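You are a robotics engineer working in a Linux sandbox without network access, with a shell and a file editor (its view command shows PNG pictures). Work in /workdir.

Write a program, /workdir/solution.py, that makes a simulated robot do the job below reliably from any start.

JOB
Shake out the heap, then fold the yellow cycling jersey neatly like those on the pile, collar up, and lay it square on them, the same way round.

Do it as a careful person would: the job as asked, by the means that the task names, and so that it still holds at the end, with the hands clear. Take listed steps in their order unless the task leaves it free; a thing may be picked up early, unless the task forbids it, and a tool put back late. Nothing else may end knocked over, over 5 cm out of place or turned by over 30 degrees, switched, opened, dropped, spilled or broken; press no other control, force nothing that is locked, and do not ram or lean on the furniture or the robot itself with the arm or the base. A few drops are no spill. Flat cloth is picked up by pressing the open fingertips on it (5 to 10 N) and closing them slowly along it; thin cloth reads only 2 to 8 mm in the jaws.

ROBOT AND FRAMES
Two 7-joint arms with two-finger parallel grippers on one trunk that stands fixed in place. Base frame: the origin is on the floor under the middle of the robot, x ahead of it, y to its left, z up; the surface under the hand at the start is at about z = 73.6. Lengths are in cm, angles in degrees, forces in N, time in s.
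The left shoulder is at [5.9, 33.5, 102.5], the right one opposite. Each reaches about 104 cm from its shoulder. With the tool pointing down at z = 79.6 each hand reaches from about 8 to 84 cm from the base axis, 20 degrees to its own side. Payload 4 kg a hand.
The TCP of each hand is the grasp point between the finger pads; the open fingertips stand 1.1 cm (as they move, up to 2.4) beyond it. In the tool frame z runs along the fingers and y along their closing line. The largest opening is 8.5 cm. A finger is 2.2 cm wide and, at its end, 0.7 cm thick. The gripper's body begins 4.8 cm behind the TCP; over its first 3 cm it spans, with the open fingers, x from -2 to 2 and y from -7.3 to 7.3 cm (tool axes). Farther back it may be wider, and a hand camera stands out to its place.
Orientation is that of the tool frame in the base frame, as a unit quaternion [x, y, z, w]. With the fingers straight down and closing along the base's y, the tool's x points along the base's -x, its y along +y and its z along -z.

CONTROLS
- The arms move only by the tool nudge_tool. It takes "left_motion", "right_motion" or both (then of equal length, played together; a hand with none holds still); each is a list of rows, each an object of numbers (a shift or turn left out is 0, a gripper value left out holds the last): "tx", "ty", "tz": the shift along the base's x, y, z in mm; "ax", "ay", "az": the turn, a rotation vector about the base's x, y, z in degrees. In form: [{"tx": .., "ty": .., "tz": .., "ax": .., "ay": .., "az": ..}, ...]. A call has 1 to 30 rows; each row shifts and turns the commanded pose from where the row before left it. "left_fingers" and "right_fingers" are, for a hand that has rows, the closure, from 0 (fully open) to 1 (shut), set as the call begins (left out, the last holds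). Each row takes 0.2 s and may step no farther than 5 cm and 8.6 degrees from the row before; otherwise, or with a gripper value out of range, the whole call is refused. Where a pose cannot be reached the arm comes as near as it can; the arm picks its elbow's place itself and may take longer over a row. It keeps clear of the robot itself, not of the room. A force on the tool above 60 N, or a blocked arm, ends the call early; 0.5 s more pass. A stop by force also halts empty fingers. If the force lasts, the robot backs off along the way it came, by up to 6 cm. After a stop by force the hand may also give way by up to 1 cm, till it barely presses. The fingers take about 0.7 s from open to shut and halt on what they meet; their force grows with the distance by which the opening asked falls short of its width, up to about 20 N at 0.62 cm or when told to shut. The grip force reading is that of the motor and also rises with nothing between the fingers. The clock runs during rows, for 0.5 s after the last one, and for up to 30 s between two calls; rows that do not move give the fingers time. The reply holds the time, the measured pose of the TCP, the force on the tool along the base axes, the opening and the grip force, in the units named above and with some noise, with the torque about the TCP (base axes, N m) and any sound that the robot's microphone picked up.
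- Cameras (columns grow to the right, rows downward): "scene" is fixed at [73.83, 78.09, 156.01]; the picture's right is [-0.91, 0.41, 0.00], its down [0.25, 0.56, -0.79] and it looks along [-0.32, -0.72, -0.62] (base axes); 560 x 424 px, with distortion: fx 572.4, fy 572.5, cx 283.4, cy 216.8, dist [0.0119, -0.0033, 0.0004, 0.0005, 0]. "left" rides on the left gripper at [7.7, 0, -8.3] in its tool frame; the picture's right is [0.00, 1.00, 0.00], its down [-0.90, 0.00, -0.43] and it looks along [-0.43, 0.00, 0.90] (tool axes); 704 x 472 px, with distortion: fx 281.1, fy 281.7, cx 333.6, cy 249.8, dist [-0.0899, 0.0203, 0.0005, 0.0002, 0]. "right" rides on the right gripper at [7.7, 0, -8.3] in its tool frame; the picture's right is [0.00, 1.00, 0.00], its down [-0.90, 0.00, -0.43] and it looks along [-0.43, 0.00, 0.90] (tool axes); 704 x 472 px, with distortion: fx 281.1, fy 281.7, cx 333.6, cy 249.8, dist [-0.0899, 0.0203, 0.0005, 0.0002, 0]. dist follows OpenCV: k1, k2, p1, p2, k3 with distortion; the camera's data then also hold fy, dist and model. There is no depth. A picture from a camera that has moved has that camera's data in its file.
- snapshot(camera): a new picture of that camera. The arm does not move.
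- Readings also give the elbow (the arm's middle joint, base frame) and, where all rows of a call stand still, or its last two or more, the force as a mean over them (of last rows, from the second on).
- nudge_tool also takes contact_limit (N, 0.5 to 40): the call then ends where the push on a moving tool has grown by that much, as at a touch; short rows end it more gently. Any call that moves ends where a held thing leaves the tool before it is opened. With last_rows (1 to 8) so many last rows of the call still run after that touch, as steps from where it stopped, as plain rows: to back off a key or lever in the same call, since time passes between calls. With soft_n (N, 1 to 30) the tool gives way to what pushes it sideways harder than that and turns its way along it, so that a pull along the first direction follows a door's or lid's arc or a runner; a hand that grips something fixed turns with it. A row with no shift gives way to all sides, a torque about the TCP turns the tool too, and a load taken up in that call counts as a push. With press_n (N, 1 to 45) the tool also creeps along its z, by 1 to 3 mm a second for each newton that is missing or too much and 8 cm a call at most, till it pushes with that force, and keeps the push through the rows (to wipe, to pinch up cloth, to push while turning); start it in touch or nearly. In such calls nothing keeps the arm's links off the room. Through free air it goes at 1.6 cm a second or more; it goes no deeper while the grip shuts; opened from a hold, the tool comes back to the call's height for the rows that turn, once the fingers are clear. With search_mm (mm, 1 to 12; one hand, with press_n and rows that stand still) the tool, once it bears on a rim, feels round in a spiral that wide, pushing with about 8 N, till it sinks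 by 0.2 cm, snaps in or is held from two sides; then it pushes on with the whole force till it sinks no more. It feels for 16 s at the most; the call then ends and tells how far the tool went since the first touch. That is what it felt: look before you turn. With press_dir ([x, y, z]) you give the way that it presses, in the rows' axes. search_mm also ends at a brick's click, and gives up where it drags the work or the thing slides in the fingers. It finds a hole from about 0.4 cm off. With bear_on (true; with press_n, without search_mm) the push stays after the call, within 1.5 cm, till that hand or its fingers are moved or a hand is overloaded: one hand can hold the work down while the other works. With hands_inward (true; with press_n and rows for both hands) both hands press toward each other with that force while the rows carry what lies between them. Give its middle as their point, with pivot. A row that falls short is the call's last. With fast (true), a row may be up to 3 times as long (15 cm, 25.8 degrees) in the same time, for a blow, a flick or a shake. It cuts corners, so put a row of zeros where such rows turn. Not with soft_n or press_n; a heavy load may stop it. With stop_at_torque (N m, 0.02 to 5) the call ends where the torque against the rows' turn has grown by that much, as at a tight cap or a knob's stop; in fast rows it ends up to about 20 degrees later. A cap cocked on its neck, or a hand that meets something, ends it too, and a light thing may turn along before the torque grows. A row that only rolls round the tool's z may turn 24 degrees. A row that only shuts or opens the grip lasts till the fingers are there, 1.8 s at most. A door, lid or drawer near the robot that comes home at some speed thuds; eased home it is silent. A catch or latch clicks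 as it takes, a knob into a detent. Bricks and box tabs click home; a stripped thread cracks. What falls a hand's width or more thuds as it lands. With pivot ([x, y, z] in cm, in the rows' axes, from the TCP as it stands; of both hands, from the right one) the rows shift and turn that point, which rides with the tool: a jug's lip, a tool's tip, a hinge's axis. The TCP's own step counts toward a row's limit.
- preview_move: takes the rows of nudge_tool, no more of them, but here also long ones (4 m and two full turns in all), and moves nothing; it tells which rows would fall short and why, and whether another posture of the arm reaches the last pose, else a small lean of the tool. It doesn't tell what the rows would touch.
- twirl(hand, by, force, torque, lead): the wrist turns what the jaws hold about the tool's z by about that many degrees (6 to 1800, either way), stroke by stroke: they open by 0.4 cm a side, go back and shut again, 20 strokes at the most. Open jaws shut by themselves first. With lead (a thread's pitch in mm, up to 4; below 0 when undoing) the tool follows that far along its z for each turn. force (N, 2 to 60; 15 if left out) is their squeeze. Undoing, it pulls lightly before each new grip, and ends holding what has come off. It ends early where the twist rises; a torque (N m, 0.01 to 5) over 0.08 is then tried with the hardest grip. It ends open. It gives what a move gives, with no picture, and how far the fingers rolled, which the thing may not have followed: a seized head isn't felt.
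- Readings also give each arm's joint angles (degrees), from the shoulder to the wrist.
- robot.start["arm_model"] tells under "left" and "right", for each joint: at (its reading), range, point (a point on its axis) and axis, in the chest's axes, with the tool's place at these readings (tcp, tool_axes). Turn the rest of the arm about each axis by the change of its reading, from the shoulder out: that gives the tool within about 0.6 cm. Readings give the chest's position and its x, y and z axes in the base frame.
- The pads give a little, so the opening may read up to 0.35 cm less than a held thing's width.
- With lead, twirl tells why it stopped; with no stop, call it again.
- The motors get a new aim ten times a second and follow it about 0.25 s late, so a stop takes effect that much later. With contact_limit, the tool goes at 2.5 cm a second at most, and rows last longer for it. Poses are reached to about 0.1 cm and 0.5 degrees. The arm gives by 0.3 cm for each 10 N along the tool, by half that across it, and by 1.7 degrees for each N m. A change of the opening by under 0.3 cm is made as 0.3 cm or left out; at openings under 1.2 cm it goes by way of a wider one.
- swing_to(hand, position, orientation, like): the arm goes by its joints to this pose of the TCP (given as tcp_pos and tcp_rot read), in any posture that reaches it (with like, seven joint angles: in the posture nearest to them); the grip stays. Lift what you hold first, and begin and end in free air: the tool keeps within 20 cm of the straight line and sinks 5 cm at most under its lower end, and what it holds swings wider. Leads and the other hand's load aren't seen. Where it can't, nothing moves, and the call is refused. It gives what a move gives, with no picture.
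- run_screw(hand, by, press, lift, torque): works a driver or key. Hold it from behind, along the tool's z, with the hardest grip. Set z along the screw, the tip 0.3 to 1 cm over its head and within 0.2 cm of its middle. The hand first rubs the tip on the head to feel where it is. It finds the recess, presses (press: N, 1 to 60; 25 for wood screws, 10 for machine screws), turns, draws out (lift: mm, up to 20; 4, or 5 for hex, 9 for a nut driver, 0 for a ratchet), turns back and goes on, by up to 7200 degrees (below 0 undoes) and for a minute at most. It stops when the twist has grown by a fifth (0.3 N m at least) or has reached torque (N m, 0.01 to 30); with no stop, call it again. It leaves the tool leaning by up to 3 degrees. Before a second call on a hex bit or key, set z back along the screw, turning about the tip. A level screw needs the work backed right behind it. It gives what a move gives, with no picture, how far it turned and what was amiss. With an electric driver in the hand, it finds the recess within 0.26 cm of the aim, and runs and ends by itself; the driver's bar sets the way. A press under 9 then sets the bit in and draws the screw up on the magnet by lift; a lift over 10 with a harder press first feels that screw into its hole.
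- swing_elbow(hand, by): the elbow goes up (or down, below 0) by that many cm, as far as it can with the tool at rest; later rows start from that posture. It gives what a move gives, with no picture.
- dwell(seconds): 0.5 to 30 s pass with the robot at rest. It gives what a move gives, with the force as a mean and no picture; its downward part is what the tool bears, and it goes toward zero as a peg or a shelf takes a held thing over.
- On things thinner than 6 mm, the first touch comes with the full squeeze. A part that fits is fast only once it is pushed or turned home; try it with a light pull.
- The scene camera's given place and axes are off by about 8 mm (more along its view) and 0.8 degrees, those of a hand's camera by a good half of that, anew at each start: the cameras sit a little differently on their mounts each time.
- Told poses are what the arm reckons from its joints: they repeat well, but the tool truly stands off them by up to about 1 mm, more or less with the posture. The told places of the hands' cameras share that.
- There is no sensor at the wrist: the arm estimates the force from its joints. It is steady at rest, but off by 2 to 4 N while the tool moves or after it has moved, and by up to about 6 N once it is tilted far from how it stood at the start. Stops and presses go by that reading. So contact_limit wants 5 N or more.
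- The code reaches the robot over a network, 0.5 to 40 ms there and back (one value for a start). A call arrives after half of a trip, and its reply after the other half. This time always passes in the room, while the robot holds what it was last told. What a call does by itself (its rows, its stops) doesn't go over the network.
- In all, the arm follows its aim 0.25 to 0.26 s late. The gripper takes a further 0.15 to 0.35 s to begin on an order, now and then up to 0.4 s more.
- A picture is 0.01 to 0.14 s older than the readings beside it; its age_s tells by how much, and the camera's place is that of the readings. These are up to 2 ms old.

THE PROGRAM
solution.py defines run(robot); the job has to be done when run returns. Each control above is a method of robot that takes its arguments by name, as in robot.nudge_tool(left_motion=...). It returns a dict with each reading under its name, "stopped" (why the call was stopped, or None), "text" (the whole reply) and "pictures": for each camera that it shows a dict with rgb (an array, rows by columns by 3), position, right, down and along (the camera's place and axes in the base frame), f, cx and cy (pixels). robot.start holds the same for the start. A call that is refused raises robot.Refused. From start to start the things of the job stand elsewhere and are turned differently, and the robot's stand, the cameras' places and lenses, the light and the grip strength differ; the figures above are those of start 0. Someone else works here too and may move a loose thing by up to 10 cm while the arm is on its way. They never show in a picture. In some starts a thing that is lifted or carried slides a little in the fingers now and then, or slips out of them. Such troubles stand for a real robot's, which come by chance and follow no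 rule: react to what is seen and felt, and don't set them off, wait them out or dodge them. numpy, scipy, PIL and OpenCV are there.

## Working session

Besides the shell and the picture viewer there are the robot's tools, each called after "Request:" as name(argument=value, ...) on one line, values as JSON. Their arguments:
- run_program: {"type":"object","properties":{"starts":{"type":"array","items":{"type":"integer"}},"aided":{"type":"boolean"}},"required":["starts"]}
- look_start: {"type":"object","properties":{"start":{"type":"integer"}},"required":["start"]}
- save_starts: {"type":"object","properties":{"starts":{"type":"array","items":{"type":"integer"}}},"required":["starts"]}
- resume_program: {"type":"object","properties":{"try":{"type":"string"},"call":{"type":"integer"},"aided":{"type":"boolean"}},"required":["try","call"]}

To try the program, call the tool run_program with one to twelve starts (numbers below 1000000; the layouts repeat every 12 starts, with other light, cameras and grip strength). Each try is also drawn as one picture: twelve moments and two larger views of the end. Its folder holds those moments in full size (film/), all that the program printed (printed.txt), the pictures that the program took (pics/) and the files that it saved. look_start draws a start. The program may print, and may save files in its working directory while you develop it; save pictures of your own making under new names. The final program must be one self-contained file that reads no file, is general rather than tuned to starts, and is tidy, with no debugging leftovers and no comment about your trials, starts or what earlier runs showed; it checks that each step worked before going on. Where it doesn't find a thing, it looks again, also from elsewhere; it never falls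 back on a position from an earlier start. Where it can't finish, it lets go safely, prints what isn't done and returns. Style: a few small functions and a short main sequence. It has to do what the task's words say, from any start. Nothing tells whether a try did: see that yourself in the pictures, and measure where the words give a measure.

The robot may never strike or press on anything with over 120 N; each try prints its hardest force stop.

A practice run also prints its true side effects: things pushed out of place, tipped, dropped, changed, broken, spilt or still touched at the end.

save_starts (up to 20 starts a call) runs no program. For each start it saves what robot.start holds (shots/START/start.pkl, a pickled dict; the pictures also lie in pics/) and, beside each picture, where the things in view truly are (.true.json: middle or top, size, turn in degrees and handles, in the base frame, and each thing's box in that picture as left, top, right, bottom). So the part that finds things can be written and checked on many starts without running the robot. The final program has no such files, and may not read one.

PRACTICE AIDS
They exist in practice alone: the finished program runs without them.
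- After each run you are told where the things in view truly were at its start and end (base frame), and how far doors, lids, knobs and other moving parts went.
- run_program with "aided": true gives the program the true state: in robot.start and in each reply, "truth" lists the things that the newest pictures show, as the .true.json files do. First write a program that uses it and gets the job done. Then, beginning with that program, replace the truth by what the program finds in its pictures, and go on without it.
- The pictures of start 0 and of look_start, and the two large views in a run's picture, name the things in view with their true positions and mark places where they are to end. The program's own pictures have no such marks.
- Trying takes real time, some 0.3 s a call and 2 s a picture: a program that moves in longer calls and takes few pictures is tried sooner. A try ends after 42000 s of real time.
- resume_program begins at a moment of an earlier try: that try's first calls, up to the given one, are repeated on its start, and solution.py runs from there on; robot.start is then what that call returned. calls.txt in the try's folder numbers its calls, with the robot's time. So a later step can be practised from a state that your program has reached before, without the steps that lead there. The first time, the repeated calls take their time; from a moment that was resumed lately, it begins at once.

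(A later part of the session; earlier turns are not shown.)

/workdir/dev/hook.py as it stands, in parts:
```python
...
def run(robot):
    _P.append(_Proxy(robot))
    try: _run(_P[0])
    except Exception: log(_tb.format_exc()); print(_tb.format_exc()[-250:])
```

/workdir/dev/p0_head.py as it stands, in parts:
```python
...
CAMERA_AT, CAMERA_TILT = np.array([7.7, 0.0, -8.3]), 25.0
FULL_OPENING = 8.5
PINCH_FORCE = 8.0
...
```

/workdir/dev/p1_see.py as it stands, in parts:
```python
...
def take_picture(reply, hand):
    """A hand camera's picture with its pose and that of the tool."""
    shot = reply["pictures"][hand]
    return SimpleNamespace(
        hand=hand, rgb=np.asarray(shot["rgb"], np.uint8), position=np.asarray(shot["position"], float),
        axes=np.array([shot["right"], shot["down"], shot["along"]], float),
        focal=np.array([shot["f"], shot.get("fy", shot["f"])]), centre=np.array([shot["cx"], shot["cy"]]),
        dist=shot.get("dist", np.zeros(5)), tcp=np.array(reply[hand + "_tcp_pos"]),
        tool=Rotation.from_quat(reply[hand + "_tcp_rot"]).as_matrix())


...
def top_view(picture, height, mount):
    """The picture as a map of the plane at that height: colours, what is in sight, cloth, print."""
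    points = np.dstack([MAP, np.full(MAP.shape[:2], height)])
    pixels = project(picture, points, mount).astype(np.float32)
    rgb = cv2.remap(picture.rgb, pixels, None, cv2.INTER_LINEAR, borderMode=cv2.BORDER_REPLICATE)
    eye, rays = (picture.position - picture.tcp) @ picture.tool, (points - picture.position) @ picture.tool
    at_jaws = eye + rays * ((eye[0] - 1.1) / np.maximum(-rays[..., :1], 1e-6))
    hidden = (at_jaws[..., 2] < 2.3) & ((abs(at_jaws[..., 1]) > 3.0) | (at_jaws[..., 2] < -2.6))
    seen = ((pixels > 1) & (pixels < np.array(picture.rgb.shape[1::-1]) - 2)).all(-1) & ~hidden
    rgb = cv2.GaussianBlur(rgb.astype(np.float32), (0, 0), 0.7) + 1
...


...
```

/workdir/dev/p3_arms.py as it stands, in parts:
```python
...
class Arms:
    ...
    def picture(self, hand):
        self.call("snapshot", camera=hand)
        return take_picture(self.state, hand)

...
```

Request:
run_program(starts=[0,1,2,3,4,5,6,7,8,9,10,11], aided=true)

```text
start 0: the program ran to its end; ended at 244 s after 92 calls; force stops 0; side effects: none; picture: runs/007_start0/film.png
truly, at the start (base frame, cm): yellow cycling jersey middle [53.4, 10.8, 77.1], its own corners (two of the hem, then the upper outer ends) [[54.0, 4.4, 73.7], [50.9, 10.6, 73.7], [57.4, 20.7, 73.7], [57.8, 12.1, 73.7]], the middle of its top edge [55.9, 11.8, 81.2], 17% lying open; folded yellow jersey middle [50.5, -21.5, 76.7], turned -86.0 degrees; folded yellow jersey middle [51.4, -20.9, 74.6], turned -89.0 degrees
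truly, at the end (base frame, cm): yellow cycling jersey middle [62.9, 16.8, 75.0], its own corners (two of the hem, then the upper outer ends) [[45.9, 23.8, 74.6], [72.5, 36.4, 75.9], [51.3, 25.6, 74.9], [62.5, 3.4, 77.6]], the middle of its top edge [57.8, 1.8, 73.7], 40% lying open

start 1: the program ran to its end; ended at 213 s after 77 calls; force stops 0; side effects: none; picture: runs/007_start1/film.png
truly, at the start (base frame, cm): yellow cycling jersey middle [60.5, 2.0, 77.5], its own corners (two of the hem, then the upper outer ends) [[65.4, -2.2, 74.2], [58.9, 0.1, 74.2], [56.5, 11.9, 74.2], [62.8, 5.9, 74.1]], the middle of its top edge [61.7, 4.4, 81.6], 17% lying open; folded yellow jersey middle [49.8, -29.1, 77.1], turned -90.0 degrees; folded yellow jersey middle [50.7, -29.0, 75.0], turned -92.0 degrees
truly, at the end (base frame, cm): yellow cycling jersey middle [49.1, 12.3, 74.5], its own corners (two of the hem, then the upper outer ends) [[75.3, -3.6, 74.2], [72.9, 30.7, 74.2], [39.2, 26.4, 74.1], [41.0, -5.8, 74.1]], the middle of its top edge [26.7, 11.3, 74.2], 92% lying open

start 2: the program ran to its end; ended at 180 s after 68 calls; force stops 0; side effects: jersey is still touched; picture: runs/007_start2/film.png
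truly, at the start (base frame, cm): yellow cycling jersey middle [65.1, -15.5, 77.4], its own corners (two of the hem, then the upper outer ends) [[67.7, -21.4, 74.1], [62.8, -16.5, 74.1], [65.7, -4.9, 74.1], [68.8, -12.9, 74.0]], the middle of its top edge [67.2, -13.8, 81.6], 17% lying open; folded yellow jersey middle [62.6, -40.8, 77.1], turned -95.0 degrees; folded yellow jersey middle [63.5, -40.5, 75.0], turned -98.0 degrees
truly, at the end (base frame, cm): yellow cycling jersey middle [56.8, 1.9, 74.6], its own corners (two of the hem, then the upper outer ends) [[76.4, -19.6, 74.4], [81.1, 15.2, 75.1], [50.0, 26.7, 74.5], [45.8, -20.9, 74.4]], the middle of its top edge [55.2, 4.0, 74.6], 70% lying open; folded yellow jersey middle [63.5, -40.5, 75.0], turned -98.0 degrees; folded yellow jersey middle [62.6, -40.8, 77.1], turned -95.0 degrees; rusty bearing middle [86.9, 54.6, 76.3], turned 85.0 degrees
^^^^^^^^
  File "solution.py", line 663, in pinch
    check_hold(arms, way.hands)
    ~~~~~~~~~~^^^^^^^^^^^^^^^^^
  File "solution.py", line 647, in check_hold
    raise Setback(stopped or "the jaws are empty")
<run_path>.Setback: the jaws are empty

start 3: the program ran to its end; ended at 186 s after 67 calls; force stops 0; side effects: jersey is still touched; picture: runs/007_start3/film.png
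truly, at the start (base frame, cm): yellow cycling jersey middle [62.7, 18.5, 77.7], its own corners (two of the hem, then the upper outer ends) [[66.5, 13.2, 74.4], [60.7, 17.1, 74.4], [61.2, 29.0, 74.4], [65.9, 21.8, 74.3]], the middle of its top edge [64.4, 20.6, 81.8], 17% lying open; folded yellow jersey middle [48.0, -8.3, 77.3], turned -94.0 degrees; folded yellow jersey middle [48.9, -8.3, 75.2], turned -96.0 degrees
truly, at the end (base frame, cm): yellow cycling jersey middle [49.6, 34.1, 74.9], its own corners (two of the hem, then the upper outer ends) [[71.0, 19.3, 75.0], [69.5, 49.3, 75.3], [39.7, 58.1, 74.6], [38.6, 8.6, 75.0]], the middle of its top edge [50.5, 33.3, 74.9], 66% lying open; folded yellow jersey middle [48.9, -8.3, 75.2], turned -96.0 degrees; folded yellow jersey middle [48.0, -8.3, 77.3], turned -94.0 degrees; rusty bearing middle [74.6, 87.9, 76.6], turned 89.0 degrees
^^^^^^^^
  File "solution.py", line 663, in pinch
    check_hold(arms, way.hands)
    ~~~~~~~~~~^^^^^^^^^^^^^^^^^
  File "solution.py", line 647, in check_hold
    raise Setback(stopped or "the jaws are empty")
<run_path>.Setback: the jaws are empty

start 4: the program ran to its end; ended at 259 s after 97 calls; force stops 0; side effects: jersey is still touched; picture: runs/007_start4/film.png
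truly, at the start (base frame, cm): yellow cycling jersey middle [58.0, 5.3, 76.9], its own corners (two of the hem, then the upper outer ends) [[62.9, 1.0, 73.5], [56.4, 3.4, 73.5], [54.3, 15.2, 73.5], [60.4, 9.2, 73.4]], the middle of its top edge [59.3, 7.7, 81.0], 17% lying open; folded yellow jersey middle [54.5, -20.7, 76.5], turned -89.0 degrees; folded yellow jersey middle [55.4, -20.8, 74.4], turned -91.0 degrees
truly, at the end (base frame, cm): yellow cycling jersey middle [36.4, 22.6, 74.2], its own corners (two of the hem, then the upper outer ends) [[61.3, 12.3, 74.6], [52.1, 43.0, 74.1], [18.5, 36.0, 73.8], [32.8, -3.2, 74.2]], the middle of its top edge [37.4, 23.2, 74.0], 63% lying open; rusty bearing middle [57.2, 72.4, 75.7], turned 97.0 degrees; folded yellow jersey middle [55.4, -20.8, 74.4], turned -91.0 degrees; folded yellow jersey middle [54.5, -20.7, 76.5], turned -89.0 degrees; scrap tray middle [57.5, 83.0, 74.7], turned -83.0 degrees
^^^^^^^^
  File "solution.py", line 663, in pinch
    check_hold(arms, way.hands)
    ~~~~~~~~~~^^^^^^^^^^^^^^^^^
  File "solution.py", line 647, in check_hold
    raise Setback(stopped or "the jaws are empty")
<run_path>.Setback: the jaws are empty

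start 5: the program ran to its end; ended at 193 s after 67 calls; force stops 0; side effects: jersey is still touched; picture: runs/007_start5/film.png
truly, at the start (base frame, cm): yellow cycling jersey middle [53.8, 15.2, 78.2], its own corners (two of the hem, then the upper outer ends) [[58.3, 10.5, 74.8], [52.0, 13.5, 74.8], [50.9, 25.4, 74.8], [56.5, 18.8, 74.8]], the middle of its top edge [55.3, 17.5, 82.3], 17% lying open; folded yellow jersey middle [48.3, -15.5, 77.8], turned -98.0 degrees; folded yellow jersey middle [49.3, -15.9, 75.7], turned -100.0 degrees
truly, at the end (base frame, cm): yellow cycling jersey middle [46.5, 27.3, 75.3], its own corners (two of the hem, then the upper outer ends) [[68.9, 10.7, 75.1], [66.6, 43.3, 75.7], [35.9, 50.1, 75.2], [36.0, 2.6, 75.1]], the middle of its top edge [48.0, 26.5, 75.3], 67% lying open; folded yellow jersey middle [49.3, -15.9, 75.7], turned -100.0 degrees; folded yellow jersey middle [48.3, -15.5, 77.8], turned -98.0 degrees; rusty bearing middle [70.0, 80.0, 77.0], turned 90.0 degrees
^^^^^^^^
  File "solution.py", line 663, in pinch
    check_hold(arms, way.hands)
    ~~~~~~~~~~^^^^^^^^^^^^^^^^^
  File "solution.py", line 647, in check_hold
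    raise Setback(stopped or "the jaws are empty")
<run_path>.Setback: the jaws are empty

start 6: the program ran to its end; ended at 191 s after 67 calls; force stops 0; side effects: jersey is still touched; picture: runs/007_start6/film.png
truly, at the start (base frame, cm): yellow cycling jersey middle [55.8, 7.5, 77.2], its own corners (two of the hem, then the upper outer ends) [[56.9, 1.1, 73.8], [53.4, 7.1, 73.8], [59.1, 17.7, 73.8], [60.1, 9.1, 73.8]], the middle of its top edge [58.3, 8.6, 81.3], 17% lying open; folded yellow jersey middle [54.1, -21.9, 76.8], turned -107.0 degrees; folded yellow jersey middle [55.0, -22.4, 74.7], turned -109.0 degrees
truly, at the end (base frame, cm): yellow cycling jersey middle [52.0, 23.2, 74.2], its own corners (two of the hem, then the upper outer ends) [[72.8, 4.8, 74.1], [73.4, 37.9, 75.0], [45.3, 45.6, 73.8], [38.5, -2.6, 74.2]], the middle of its top edge [53.0, 21.7, 74.3], 69% lying open; folded yellow jersey middle [55.0, -22.4, 74.7], turned -109.0 degrees; folded yellow jersey middle [54.1, -21.9, 76.8], turned -107.0 degrees; rusty bearing middle [81.0, 70.1, 76.0], turned 84.0 degrees
^^^^^^^^
  File "solution.py", line 663, in pinch
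    check_hold(arms, way.hands)
    ~~~~~~~~~~^^^^^^^^^^^^^^^^^
  File "solution.py", line 647, in check_hold
    raise Setback(stopped or "the jaws are empty")
<run_path>.Setback: the jaws are empty

start 7: the program ran to its end; ended at 183 s after 70 calls; force stops 0; side effects: jersey is still touched; picture: runs/007_start7/film.png
truly, at the start (base frame, cm): yellow cycling jersey middle [55.6, -24.4, 78.4], its own corners (two of the hem, then the upper outer ends) [[59.9, -29.3, 75.0], [53.8, -26.1, 75.0], [53.2, -14.1, 75.0], [58.5, -20.9, 75.0]], the middle of its top edge [57.2, -22.2, 82.5], 17% lying open; folded yellow jersey middle [44.7, -49.1, 78.0], turned -99.0 degrees; folded yellow jersey middle [45.7, -49.3, 75.9], turned -102.0 degrees
truly, at the end (base frame, cm): yellow cycling jersey middle [38.5, 1.2, 75.5], its own corners (two of the hem, then the upper outer ends) [[61.3, -16.0, 75.2], [59.4, 17.3, 75.6], [26.8, 25.6, 75.7], [30.2, -23.3, 75.0]], the middle of its top edge [37.7, 2.2, 75.5], 70% lying open; rusty bearing middle [60.5, 46.5, 77.2], turned 94.0 degrees; folded yellow jersey middle [45.7, -49.3, 75.9], turned -102.0 degrees; folded yellow jersey middle [44.7, -49.1, 78.0], turned -99.0 degrees; scrap tray middle [61.3, 57.1, 76.2], turned -86.0 degrees
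^^^^^^^^
  File "solution.py", line 663, in pinch
    check_hold(arms, way.hands)
    ~~~~~~~~~~^^^^^^^^^^^^^^^^^
  File "solution.py", line 647, in check_hold
    raise Setback(stopped or "the jaws are empty")
<run_path>.Setback: the jaws are empty

start 8: the program ran to its end; ended at 213 s after 77 calls; force stops 0; side effects: none; picture: runs/007_start8/film.png
truly, at the start (base frame, cm): yellow cycling jersey middle [55.3, 1.6, 76.5], its own corners (two of the hem, then the upper outer ends) [[59.4, -3.4, 73.2], [53.4, 0.1, 73.2], [53.1, 12.0, 73.2], [58.2, 5.1, 73.1]], the middle of its top edge [56.8, 3.8, 80.6], 17% lying open; folded yellow jersey middle [43.0, -25.5, 76.1], turned -94.0 degrees; folded yellow jersey middle [44.0, -25.0, 74.0], turned -97.0 degrees
truly, at the end (base frame, cm): yellow cycling jersey middle [52.2, 13.4, 73.5], its own corners (two of the hem, then the upper outer ends) [[76.0, -3.8, 73.5], [77.7, 25.6, 73.4], [44.5, 30.5, 73.1], [43.7, -4.0, 73.1]], the middle of its top edge [30.0, 15.6, 73.2], 90% lying open

start 9: the program ran to its end; ended at 196 s after 67 calls; force stops 0; side effects: jersey is still touched; picture: runs/007_start9/film.png
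truly, at the start (base frame, cm): yellow cycling jersey middle [54.8, -1.1, 78.4], its own corners (two of the hem, then the upper outer ends) [[57.1, -7.2, 75.1], [52.5, -2.0, 75.1], [56.0, 9.4, 75.1], [58.7, 1.3, 75.0]], the middle of its top edge [57.0, 0.4, 82.5], 17% lying open; folded yellow jersey middle [46.4, -30.0, 78.0], turned -101.0 degrees; folded yellow jersey middle [47.4, -30.4, 76.0], turned -103.0 degrees
truly, at the end (base frame, cm): yellow cycling jersey middle [41.2, 14.4, 75.6], its own corners (two of the hem, then the upper outer ends) [[62.9, -3.0, 75.5], [61.5, 29.7, 75.1], [32.6, 37.9, 75.0], [29.5, -11.7, 75.3]], the middle of its top edge [42.6, 13.1, 75.5], 67% lying open; folded yellow jersey middle [47.4, -30.4, 76.0], turned -103.0 degrees; folded yellow jersey middle [46.4, -30.0, 78.0], turned -101.0 degrees; rusty bearing middle [67.7, 63.3, 77.3], turned 86.0 degrees
^^^^^^^^
  File "solution.py", line 663, in pinch
    check_hold(arms, way.hands)
    ~~~~~~~~~~^^^^^^^^^^^^^^^^^
  File "solution.py", line 647, in check_hold
    raise Setback(stopped or "the jaws are empty")
<run_path>.Setback: the jaws are empty

start 10: the program ran to its end; ended at 192 s after 67 calls; force stops 0; side effects: jersey is still touched; picture: runs/007_start10/film.png
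truly, at the start (base frame, cm): yellow cycling jersey middle [53.2, -7.3, 76.9], its own corners (two of the hem, then the upper outer ends) [[56.6, -12.8, 73.5], [51.1, -8.5, 73.5], [52.6, 3.3, 73.5], [56.7, -4.3, 73.5]], the middle of its top edge [55.1, -5.4, 81.0], 17% lying open; folded yellow jersey middle [42.4, -32.1, 76.5], turned -99.0 degrees; folded yellow jersey middle [43.3, -32.5, 74.4], turned -102.0 degrees
truly, at the end (base frame, cm): yellow cycling jersey middle [38.3, 10.9, 74.1], its own corners (two of the hem, then the upper outer ends) [[60.1, -5.7, 74.2], [57.6, 27.9, 74.3], [30.7, 36.1, 73.6], [28.8, -15.1, 73.8]], the middle of its top edge [40.6, 10.3, 74.0], 66% lying open; folded yellow jersey middle [43.3, -32.5, 74.4], turned -102.0 degrees; folded yellow jersey middle [42.4, -32.1, 76.5], turned -99.0 degrees; rusty bearing middle [64.7, 61.1, 75.7], turned 88.0 degrees
^^^^^^^^
  File "solution.py", line 663, in pinch
    check_hold(arms, way.hands)
    ~~~~~~~~~~^^^^^^^^^^^^^^^^^
  File "solution.py", line 647, in check_hold
    raise Setback(stopped or "the jaws are empty")
<run_path>.Setback: the jaws are empty

start 11: the program ran to its end; ended at 226 s after 66 calls; force stops 0; side effects: none; picture: runs/007_start11/film.png
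truly, at the start (base frame, cm): yellow cycling jersey middle [54.0, -13.8, 78.5], its own corners (two of the hem, then the upper outer ends) [[56.6, -19.7, 75.1], [51.8, -14.7, 75.1], [54.8, -3.2, 75.1], [57.8, -11.2, 75.1]], the middle of its top edge [56.2, -12.1, 82.6], 17% lying open; folded yellow jersey middle [46.3, -38.0, 78.1], turned -94.0 degrees; folded yellow jersey middle [47.2, -37.7, 76.0], turned -97.0 degrees
truly, at the end (base frame, cm): yellow cycling jersey middle [54.0, -13.8, 78.5], its own corners (two of the hem, then the upper outer ends) [[56.6, -19.7, 75.1], [51.8, -14.7, 75.1], [54.8, -3.2, 75.1], [57.8, -11.2, 75.1]], the middle of its top edge [56.2, -12.1, 82.6], 17% lying open; folded yellow jersey middle [46.3, -38.0, 78.1], turned -94.0 degrees; folded yellow jersey middle [47.2, -37.7, 76.0], turned -97.0 degrees

         ~~~~^^^^^^^
  File "solution.py", line 785, in run
    scene.survey()
    ~~~~~~~~~~~~^^
  File "solution.py", line 494, in survey
    raise Unfinished("the pile could not be measured")
<run_path>.Unfinished: the pile could not be measured
```

```bash
cd /workdir/dev; R=$(ls ../runs | tail -1 | cut -c1-3); SL=1,None K=.75 C=2 python3 looks.py $R; for f in ../runs/${R}_*/log.txt; do grep -o "\[[0-9]*s t=[0-9.]*\]" $f | tail -1; done | tr '\n' ' '; grep -h "REFUSED" ../runs/${R}_*/log.txt | cut -c1-200 | head
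```

```text
[1659s t=244.1] [1351s t=213.2] [1247s t=192.4] [190s t=225.8] [1133s t=180.2] [1012s t=185.9] [1635s t=259.1] [1186s t=192.8] [1129s t=190.8] [973s t=182.9] [1305s t=213.4] [1202s t=195.9] Traceback (most recent call last):
  File "/workdir/dev/looks.py", line 18, in <module>
    for sc,si,f in list(sights(d))[sl]:
                   ~~~~^^^^^^^^^^^
  File "/workdir/dev/looks.py", line 9, in sights
    if sc.pile is None or lp(a).position[2]<sc.height+33: continue
                          ~~^^^
  File "/workdir/dev/lib.py", line 6, in lp
    return take_picture(d,h)
  File "/workdir/dev/p1_see.py", line 10, in take_picture
    dist=shot.get("dist", np.zeros(5)), tcp=np.array(reply[hand + "_tcp_pos"]),
                                                     ~~~~~^^^^^^^^^^^^^^^^^^^
KeyError: 'left_tcp_pos'
```

View /workdir/tmp/a.png

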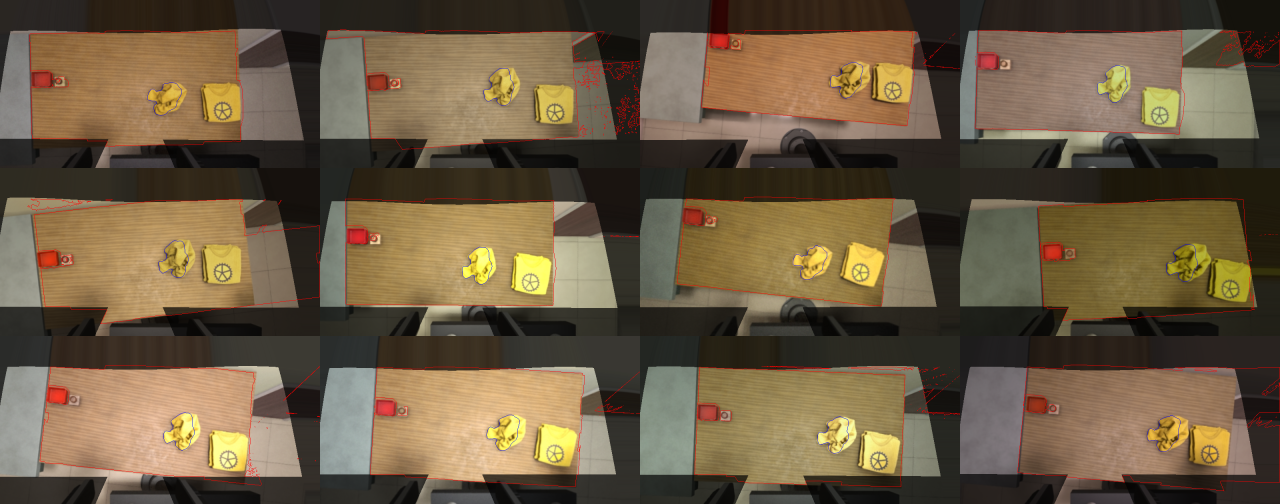

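```bash
cd /workdir/dev; python3 - <<'EOF'
s=open('p1_see.py').read()
s=s.replace('''dist=shot.get("dist", np.zeros(5)), tcp=np.array(reply[hand + "_tcp_pos"]),
        tool=Rotation.from_quat(reply[hand + "_tcp_rot"]).as_matrix())''','''dist=shot.get("dist", np.zeros(5)))''').replace(" with its pose and that of the tool."," with its pose and lens.")
s=s.replace('''    eye, rays = (picture.position - picture.tcp) @ picture.tool, (points - picture.position) @ picture.tool
    at_jaws = eye + rays * ((eye[0] - 1.1) / np.maximum(-rays[..., :1], 1e-6))''','''    rays = (points - picture.position) @ picture.axes.T @ CAMERA_AXES
    at_jaws = CAMERA_AT + rays * ((CAMERA_AT[0] - 1.1) / np.maximum(-rays[..., :1], 1e-6))''')
open('p1_see.py','w').write(s)
s=open('p0_head.py').read()
s=s.replace("FULL_OPENING =","CAMERA_AXES = np.array([[0.0, 1.0, 0.0], [-0.9, 0.0, -0.43], [-0.43, 0.0, 0.9]])\nFULL_OPENING =")
open('p0_head.py','w').write(s)
s=open('hook.py').read().replace("print(_tb.format_exc()[-250:])","print(_tb.format_exc().splitlines()[-1])")
open('hook.py','w').write(s)
EOF
SL=1,None K=.75 C=2 python3 looks.py 007 0 1 2 3 4 5 6 7 8 9 10; for s in 0 1 2 3 4 5 6 7 8 9 10; do echo $s $(grep -A2 "'press_n': 8" ../runs/007_start$s/log.txt | grep -o "w=[0-9.]*\|, [-0-9.]*\] q" | tr -d ',]q'); done; tail -32 ../runs/007_start5/log.txt | head -12; grep -B8 -A2 "'press_n': 8" ../runs/007_start5/log.txt | tail -11
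```

```text
0 w=0.63 7.5 w=0.61 8.1 w=0.71 7.3 w=0.27 6.9 w=0.63 7.8 w=0.48 7.3 w=0.21 7.6
1 w=0.6 8.1 w=0.52 8.6 w=0.36 8.5 w=0.23 7.4 w=0.21 6.5
2 w=0.73 7.4 w=0.65 8.5 w=0.35 7.8 w=0.0 -0.6 w=0.0 4.1
3 w=0.67 7.7 w=0.57 8.2 w=0.53 6.8 w=0.23 7.2 w=0.0 6.8
4 w=0.72 8.1 w=0.55 7.5 w=0.4 7.8 w=0.48 7.0 w=0.2 7.8 w=0.4 10.0 w=0.24 8.7 w=0.16 8.2 w=0.0 -0.9
5 w=0.67 7.9 w=0.67 7.8 w=0.52 8.2 w=0.3 8.9 w=0.0 7.7
6 w=0.68 7.5 w=0.76 7.4 w=0.52 7.6 w=0.2 8.1 w=0.0 8.4
7 w=0.72 8.6 w=0.48 8.4 w=0.44 7.4 w=0.0 7.3 w=0.52 8.3
8 w=0.67 9.3 w=0.64 7.9 w=0.64 8.8 w=0.23 8.0 w=0.23 8.3
9 w=0.59 8.7 w=0.65 7.9 w=0.35 8.0 w=0.41 8.3 w=0.0 7.4
10 w=0.85 6.8 w=0.53 7.9 w=0.65 7.9 w=0.0 3.1 w=0.0 2.0
      right: [65.18, 13.81, 77.54] w=0.0 F=[0.0, 0.4, 7.7] q=[39, 66, 1, 48, 0, 51, -7]
!  lay_by_hem Setback('the jaws are empty')
!  spread Setback('the jaws are empty')
Traceback (most recent call last):
  File "solution.py", line 830, in run
    try: _run(_P[0])
         ~~~~^^^^^^^
  File "solution.py", line 786, in run
    spread(scene)
    ~~~~~~^^^^^^^
  File "solution.py", line 817, in g
    try: r=f(*a,**k)
```

View /workdir/tmp/a.png

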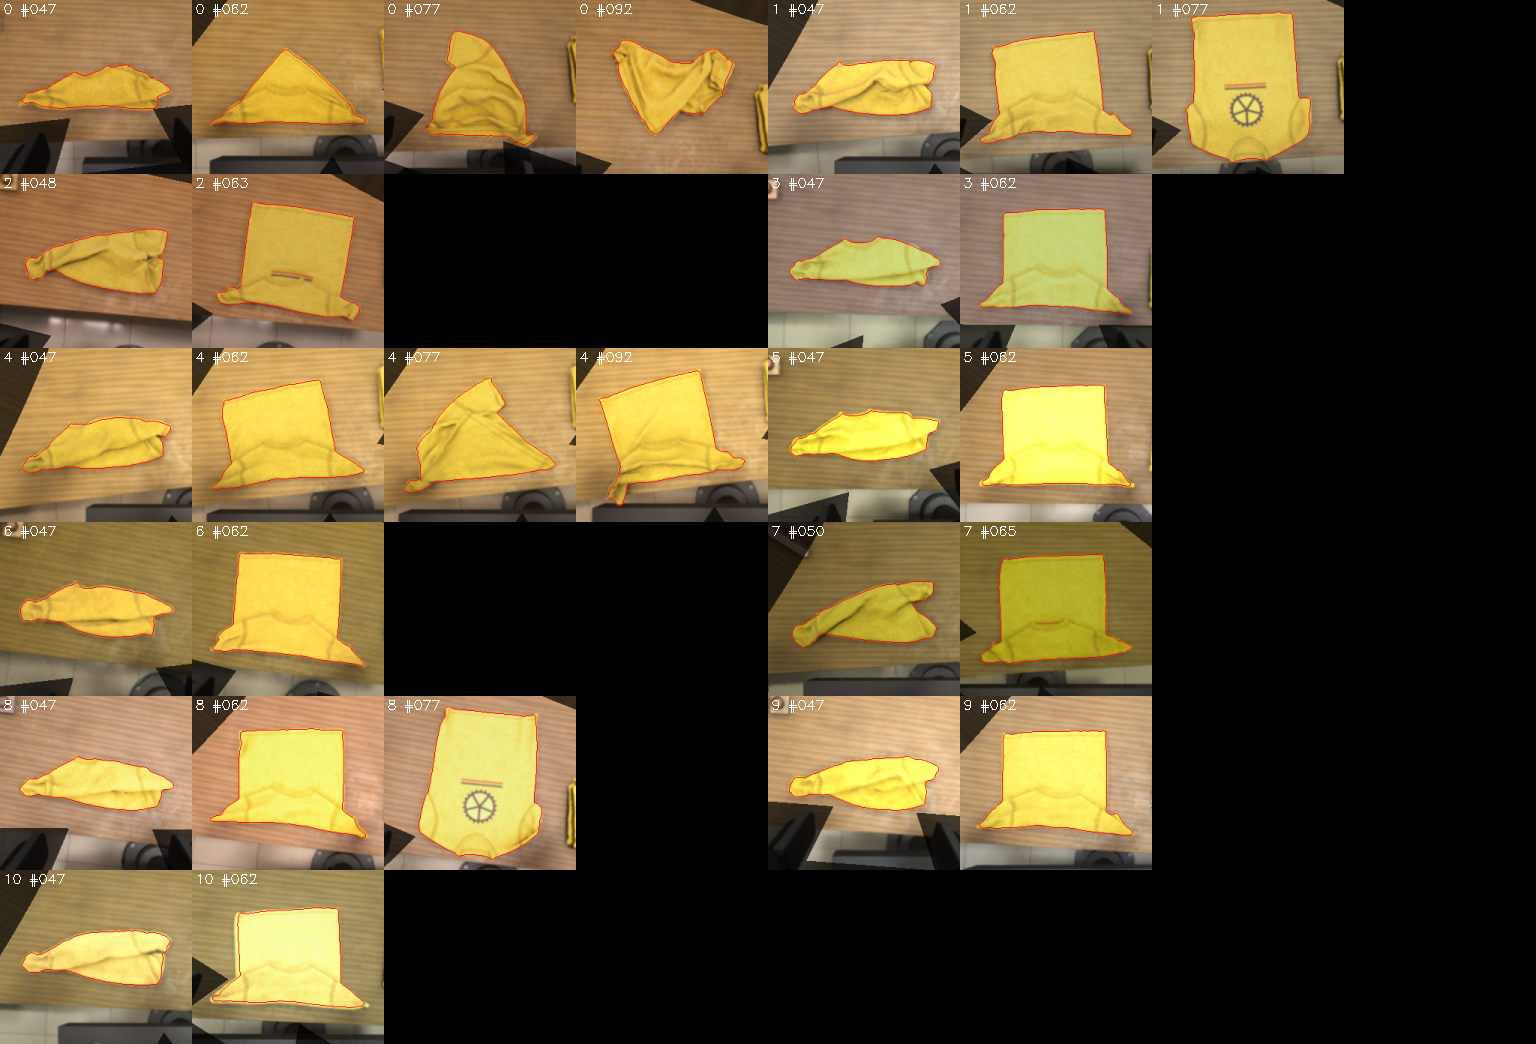

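```bash
cd /workdir/dev; ls -la; wc -l p*.py; cat p0_head.py p1_see.py
```

```text
total 112
drwxr-xr-x 2 agent agent 4096 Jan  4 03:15 .
drwxr-xr-x 8 agent agent 4096 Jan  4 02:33 ..
-rw-r--r-- 1 agent agent 2986 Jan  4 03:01 base.py
-rwxr-xr-x 1 agent agent  131 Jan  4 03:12 build.sh
-rw-r--r-- 1 agent agent 1156 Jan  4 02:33 cam.py
-rw-r--r-- 1 agent agent  498 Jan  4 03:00 data.py
-rw-r--r-- 1 agent agent  983 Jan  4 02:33 e1.py
-rw-r--r-- 1 agent agent 3561 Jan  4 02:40 e2.py
-rw-r--r-- 1 agent agent 2043 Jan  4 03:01 e3.py
-rw-r--r-- 1 agent agent 2413 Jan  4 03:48 hook.py
-rw-r--r-- 1 agent agent 1206 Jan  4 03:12 lib.py
-rw-r--r-- 1 agent agent 1348 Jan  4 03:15 looks.py
-rw-r--r-- 1 agent agent 2134 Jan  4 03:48 p0_head.py
-rw-r--r-- 1 agent agent 6143 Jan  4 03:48 p1_see.py
-rw-r--r-- 1 agent agent 5680 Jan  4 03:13 p2_shape.py
-rw-r--r-- 1 agent agent 7177 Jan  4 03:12 p3_arms.py
-rw-r--r-- 1 agent agent 7649 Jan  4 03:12 p4_scene.py
-rw-r--r-- 1 agent agent 4452 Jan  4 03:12 p5_carry.py
-rw-r--r-- 1 agent agent 5063 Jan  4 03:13 p6_spread.py
-rw-r--r-- 1 agent agent  963 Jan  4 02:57 sheet.py
-rw-r--r-- 1 agent agent 1430 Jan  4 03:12 t_front.py
-rw-r--r-- 1 agent agent  655 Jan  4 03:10 t_seg.py
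   77 p0_head.py
  120 p1_see.py
  112 p2_shape.py
  144 p3_arms.py
  140 p4_scene.py
   89 p5_carry.py
  104 p6_spread.py
  786 total
"""Shake out a crumpled yellow jersey, fold it like those on the pile and lay it on them.

Lengths are in cm and angles in degrees, in the robot's base frame.
"""
from itertools import combinations, product
from types import SimpleNamespace

import cv2
import numpy as np
from scipy import ndimage
from scipy.optimize import least_squares
from scipy.spatial import cKDTree
from scipy.spatial.distance import cdist
from scipy.spatial.transform import Rotation

HANDS = ("left", "right")
SIDE = {"left": 1.0, "right": -1.0}
UP = np.array([0.0, 0.0, 1.0])

UPPER_ARM, FOREARM, WRIST_TO_TCP = 42.1, 31.4, 31.0
SHOULDER = {hand: np.array([5.9, 33.5 * SIDE[hand], 102.5]) for hand in HANDS}
CAMERA_AT, CAMERA_TILT = np.array([7.7, 0.0, -8.3]), 25.0
CAMERA_AXES = np.array([[0.0, 1.0, 0.0], [-0.9, 0.0, -0.43], [-0.43, 0.0, 0.9]])
FULL_OPENING = 8.5
PINCH_FORCE = 8.0
ROUGH_TABLE_HEIGHT = 74.0

CELL = 0.25
MAP_X, MAP_Y = np.arange(115, 10, -CELL), np.arange(115, -85, -CELL)
MAP = np.stack(np.meshgrid(MAP_X, MAP_Y, indexing="ij"), -1)


class Setback(Exception):
    """A step did not work; the jersey has to be looked at anew."""


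class Unfinished(Exception):
    """The job cannot be finished."""


# ---------------------------------------------------------------- plane geometry

def norm(v):
    return np.linalg.norm(v, axis=-1)


def unit(v):
    v = np.asarray(v, float)
    return v / np.maximum(norm(v), 1e-9)[..., None]


def direction(angle):
    return np.stack([np.cos(np.radians(angle)), np.sin(np.radians(angle))], -1)


def bearing(v):
    return np.degrees(np.arctan2(v[..., 1], v[..., 0]))


def wrap(angle, period=360.0):
    return (angle + period / 2) % period - period / 2


class Frame:
    """A place and heading on the table."""

    def __init__(self, origin, angle):
        self.origin, self.angle = np.asarray(origin, float), wrap(float(angle))
        self.axes = direction(np.array([angle, angle + 90.0]))

    def world(self, points):
        return self.origin + np.asarray(points, float) @ self.axes

    def local(self, points):
        return (np.asarray(points, float) - self.origin) @ self.axes.T


# ---------------------------------------------------------------- pictures to maps

def take_picture(reply, hand):
    """A hand camera's picture with its pose and lens."""
    shot = reply["pictures"][hand]
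    return SimpleNamespace(
        hand=hand, rgb=np.asarray(shot["rgb"], np.uint8), position=np.asarray(shot["position"], float),
        axes=np.array([shot["right"], shot["down"], shot["along"]], float),
        focal=np.array([shot["f"], shot.get("fy", shot["f"])]), centre=np.array([shot["cx"], shot["cy"]]),
        dist=shot.get("dist", np.zeros(5)))


def project(picture, points, mount):
    """Pixels of points in space; mount holds the camera's shift and turn from its told pose."""
    local = (points - picture.position) @ picture.axes.T - mount[:3]
    local = local @ Rotation.from_rotvec(mount[3:], degrees=True).as_matrix()
    flat = np.clip(local[..., :2] / np.maximum(local[..., 2:], 1e-3), -3, 3)
    k1, k2, p1, p2, k3 = picture.dist
    r2 = (flat ** 2).sum(-1, keepdims=True)
    gain = 1 + r2 * (k1 + r2 * (k2 + r2 * k3)) + 2 * (flat @ [p2, p1])[..., None]
    return (flat * gain + r2 * [p2, p1]) * picture.focal + picture.centre


def disc(radius):
    return cv2.getStructuringElement(cv2.MORPH_ELLIPSE, (2 * round(radius / CELL) + 1,) * 2)


def grow(mask, radius):
    """The mask widened by radius, or narrowed if that is negative."""
    change = cv2.dilate if radius > 0 else cv2.erode
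    return change(mask.astype(np.uint8), disc(abs(radius))) > 0


def area(mask):
    return mask.sum() * CELL ** 2


def blobs(mask, least):
    """The connected parts of at least that area, largest first."""
    labels, _ = ndimage.label(mask)
    sizes = np.bincount(labels.ravel())[1:] * CELL ** 2
    return [labels == i + 1 for i in np.argsort(-sizes) if sizes[i] >= least]


def outline(mask, spacing=0.5):
    """Evenly spaced points round the mask, counter-clockwise."""
    rings, _ = cv2.findContours(mask.astype(np.uint8), cv2.RETR_EXTERNAL, cv2.CHAIN_APPROX_NONE)
    ring = max(rings, key=len)[:, 0]
    points = ndimage.gaussian_filter1d(MAP[ring[:, 1], ring[:, 0]], 1.2, axis=0, mode="wrap")
    run = np.r_[0, np.cumsum(norm(np.diff(points, axis=0)))]
    return np.column_stack([np.interp(np.arange(0, run[-1], spacing), run, p) for p in points.T])


def top_view(picture, height, mount):
    """The picture as a map of the plane at that height: colours, what is in sight, cloth, print."""
    points = np.dstack([MAP, np.full(MAP.shape[:2], height)])
    pixels = project(picture, points, mount).astype(np.float32)
    rgb = cv2.remap(picture.rgb, pixels, None, cv2.INTER_LINEAR, borderMode=cv2.BORDER_REPLICATE)
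    rays = (points - picture.position) @ picture.axes.T @ CAMERA_AXES
    at_jaws = CAMERA_AT + rays * ((CAMERA_AT[0] - 1.1) / np.maximum(-rays[..., :1], 1e-6))
    hidden = (at_jaws[..., 2] < 2.3) & ((abs(at_jaws[..., 1]) > 3.0) | (at_jaws[..., 2] < -2.6))
    seen = ((pixels > 1) & (pixels < np.array(picture.rgb.shape[1::-1]) - 2)).all(-1) & ~hidden
    rgb = cv2.GaussianBlur(rgb.astype(np.float32), (0, 0), 0.7) + 1
    cloth, ink, table = find_yellow(rgb, seen)
    return SimpleNamespace(rgb=rgb, seen=seen, cloth=cloth, ink=ink, table=table)


def spread_over(values, mask, width):
    """The values inside the mask, smoothed and continued over the whole map."""
    weighted = np.dstack([values * mask[..., None], mask]).astype(np.float32)
    small = cv2.resize(weighted, None, fx=CELL, fy=CELL, interpolation=cv2.INTER_AREA)
    small = sum(cv2.GaussianBlur(small, (0, 0), width * 3 ** i) * 0.02 ** i for i in range(3))
    return cv2.resize(small[..., :-1] / (small[..., -1:] + 1e-12), mask.shape[::-1])


def solid(mask):
    """The mask without gaps, holes and specks."""
    mask = sum(blobs(mask, 3), np.zeros_like(mask))
    mask = ndimage.binary_fill_holes(grow(grow(mask, 0.5), -0.5))
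    return sum(blobs(grow(grow(mask, -0.5), 0.5), 12), np.zeros_like(mask))


def brightest_yellow(rgb, seen):
    """The strongly yellow parts, cut at the level that gives them the sharpest rim."""
    red, green, blue = np.moveaxis(rgb, -1, 0)
    score = np.maximum(green - blue, 0) ** 2 / np.maximum(red, green)
    slope, inner = ndimage.gaussian_gradient_magnitude(score, 1.0), grow(seen, -1)
    masks = [solid(seen & (score > level)) for level in np.percentile(score[seen], 99.5) * np.arange(0.3, 0.85, 0.05)]
    rims = [mask & inner & ~grow(mask, -CELL) for mask in masks]
    sharp = np.array([slope[rim].sum() / (rim.sum() + 1) for rim in rims])
    return masks[np.argmax(sharp >= 0.9 * sharp.max())]


def find_yellow(rgb, seen):
    """Masks of the cloth, of the grey print on it and of the table round it."""
    red, green, blue = np.moveaxis(rgb, -1, 0)
    colour = np.dstack([1 - blue / green, green / red, np.log(green)])
    sure = cloth = brightest_yellow(rgb, seen)
    ink = table = np.zeros_like(seen)
    for _ in range(2):
        clear = seen & ~grow(cloth, 1.5)
        around = clear & (ndimage.distance_transform_edt(~cloth) * CELL < 8)
        if not grow(cloth, -1).any() or not around.any():
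            break
        table = clear & (abs(colour - np.median(colour[around], 0)) < [0.2, 0.1, 0.8]).all(-1)
        change = colour - spread_over(colour, table, 3)
        table &= (abs(change) < [0.1, 0.06, 0.6]).all(-1)
        change = colour - spread_over(colour, table, 3)
        usual = np.median(colour[cloth], 0)
        ink = seen & grow(grow(cloth, 2), -3) & (colour[..., 0] < 0.7 * usual[0]) & (colour[..., 2] < usual[2] - 0.1)
        inside, outside = change[grow(cloth & ~ink, -0.5)], change[around & table]
        gap = inside.mean(0) - outside.mean(0)
        weights = np.linalg.solve(np.cov(inside.T) + np.cov(outside.T) + np.diag([2e-4, 4e-4, 2e-2]), gap)
        likeness = (change - outside.mean(0)) @ weights / (gap @ weights)
        glare = (change[..., 2] > max(0.3, 0.7 * gap[2])) & (change[..., 0] > -0.05) & (green - blue > 50)
        cloth = solid(seen & grow(sure, 6) & ((likeness > 0.5) | ink | glare))
        cloth = ndimage.binary_propagation(cloth & sure, mask=cloth)
    return cloth, ink & cloth, table
```

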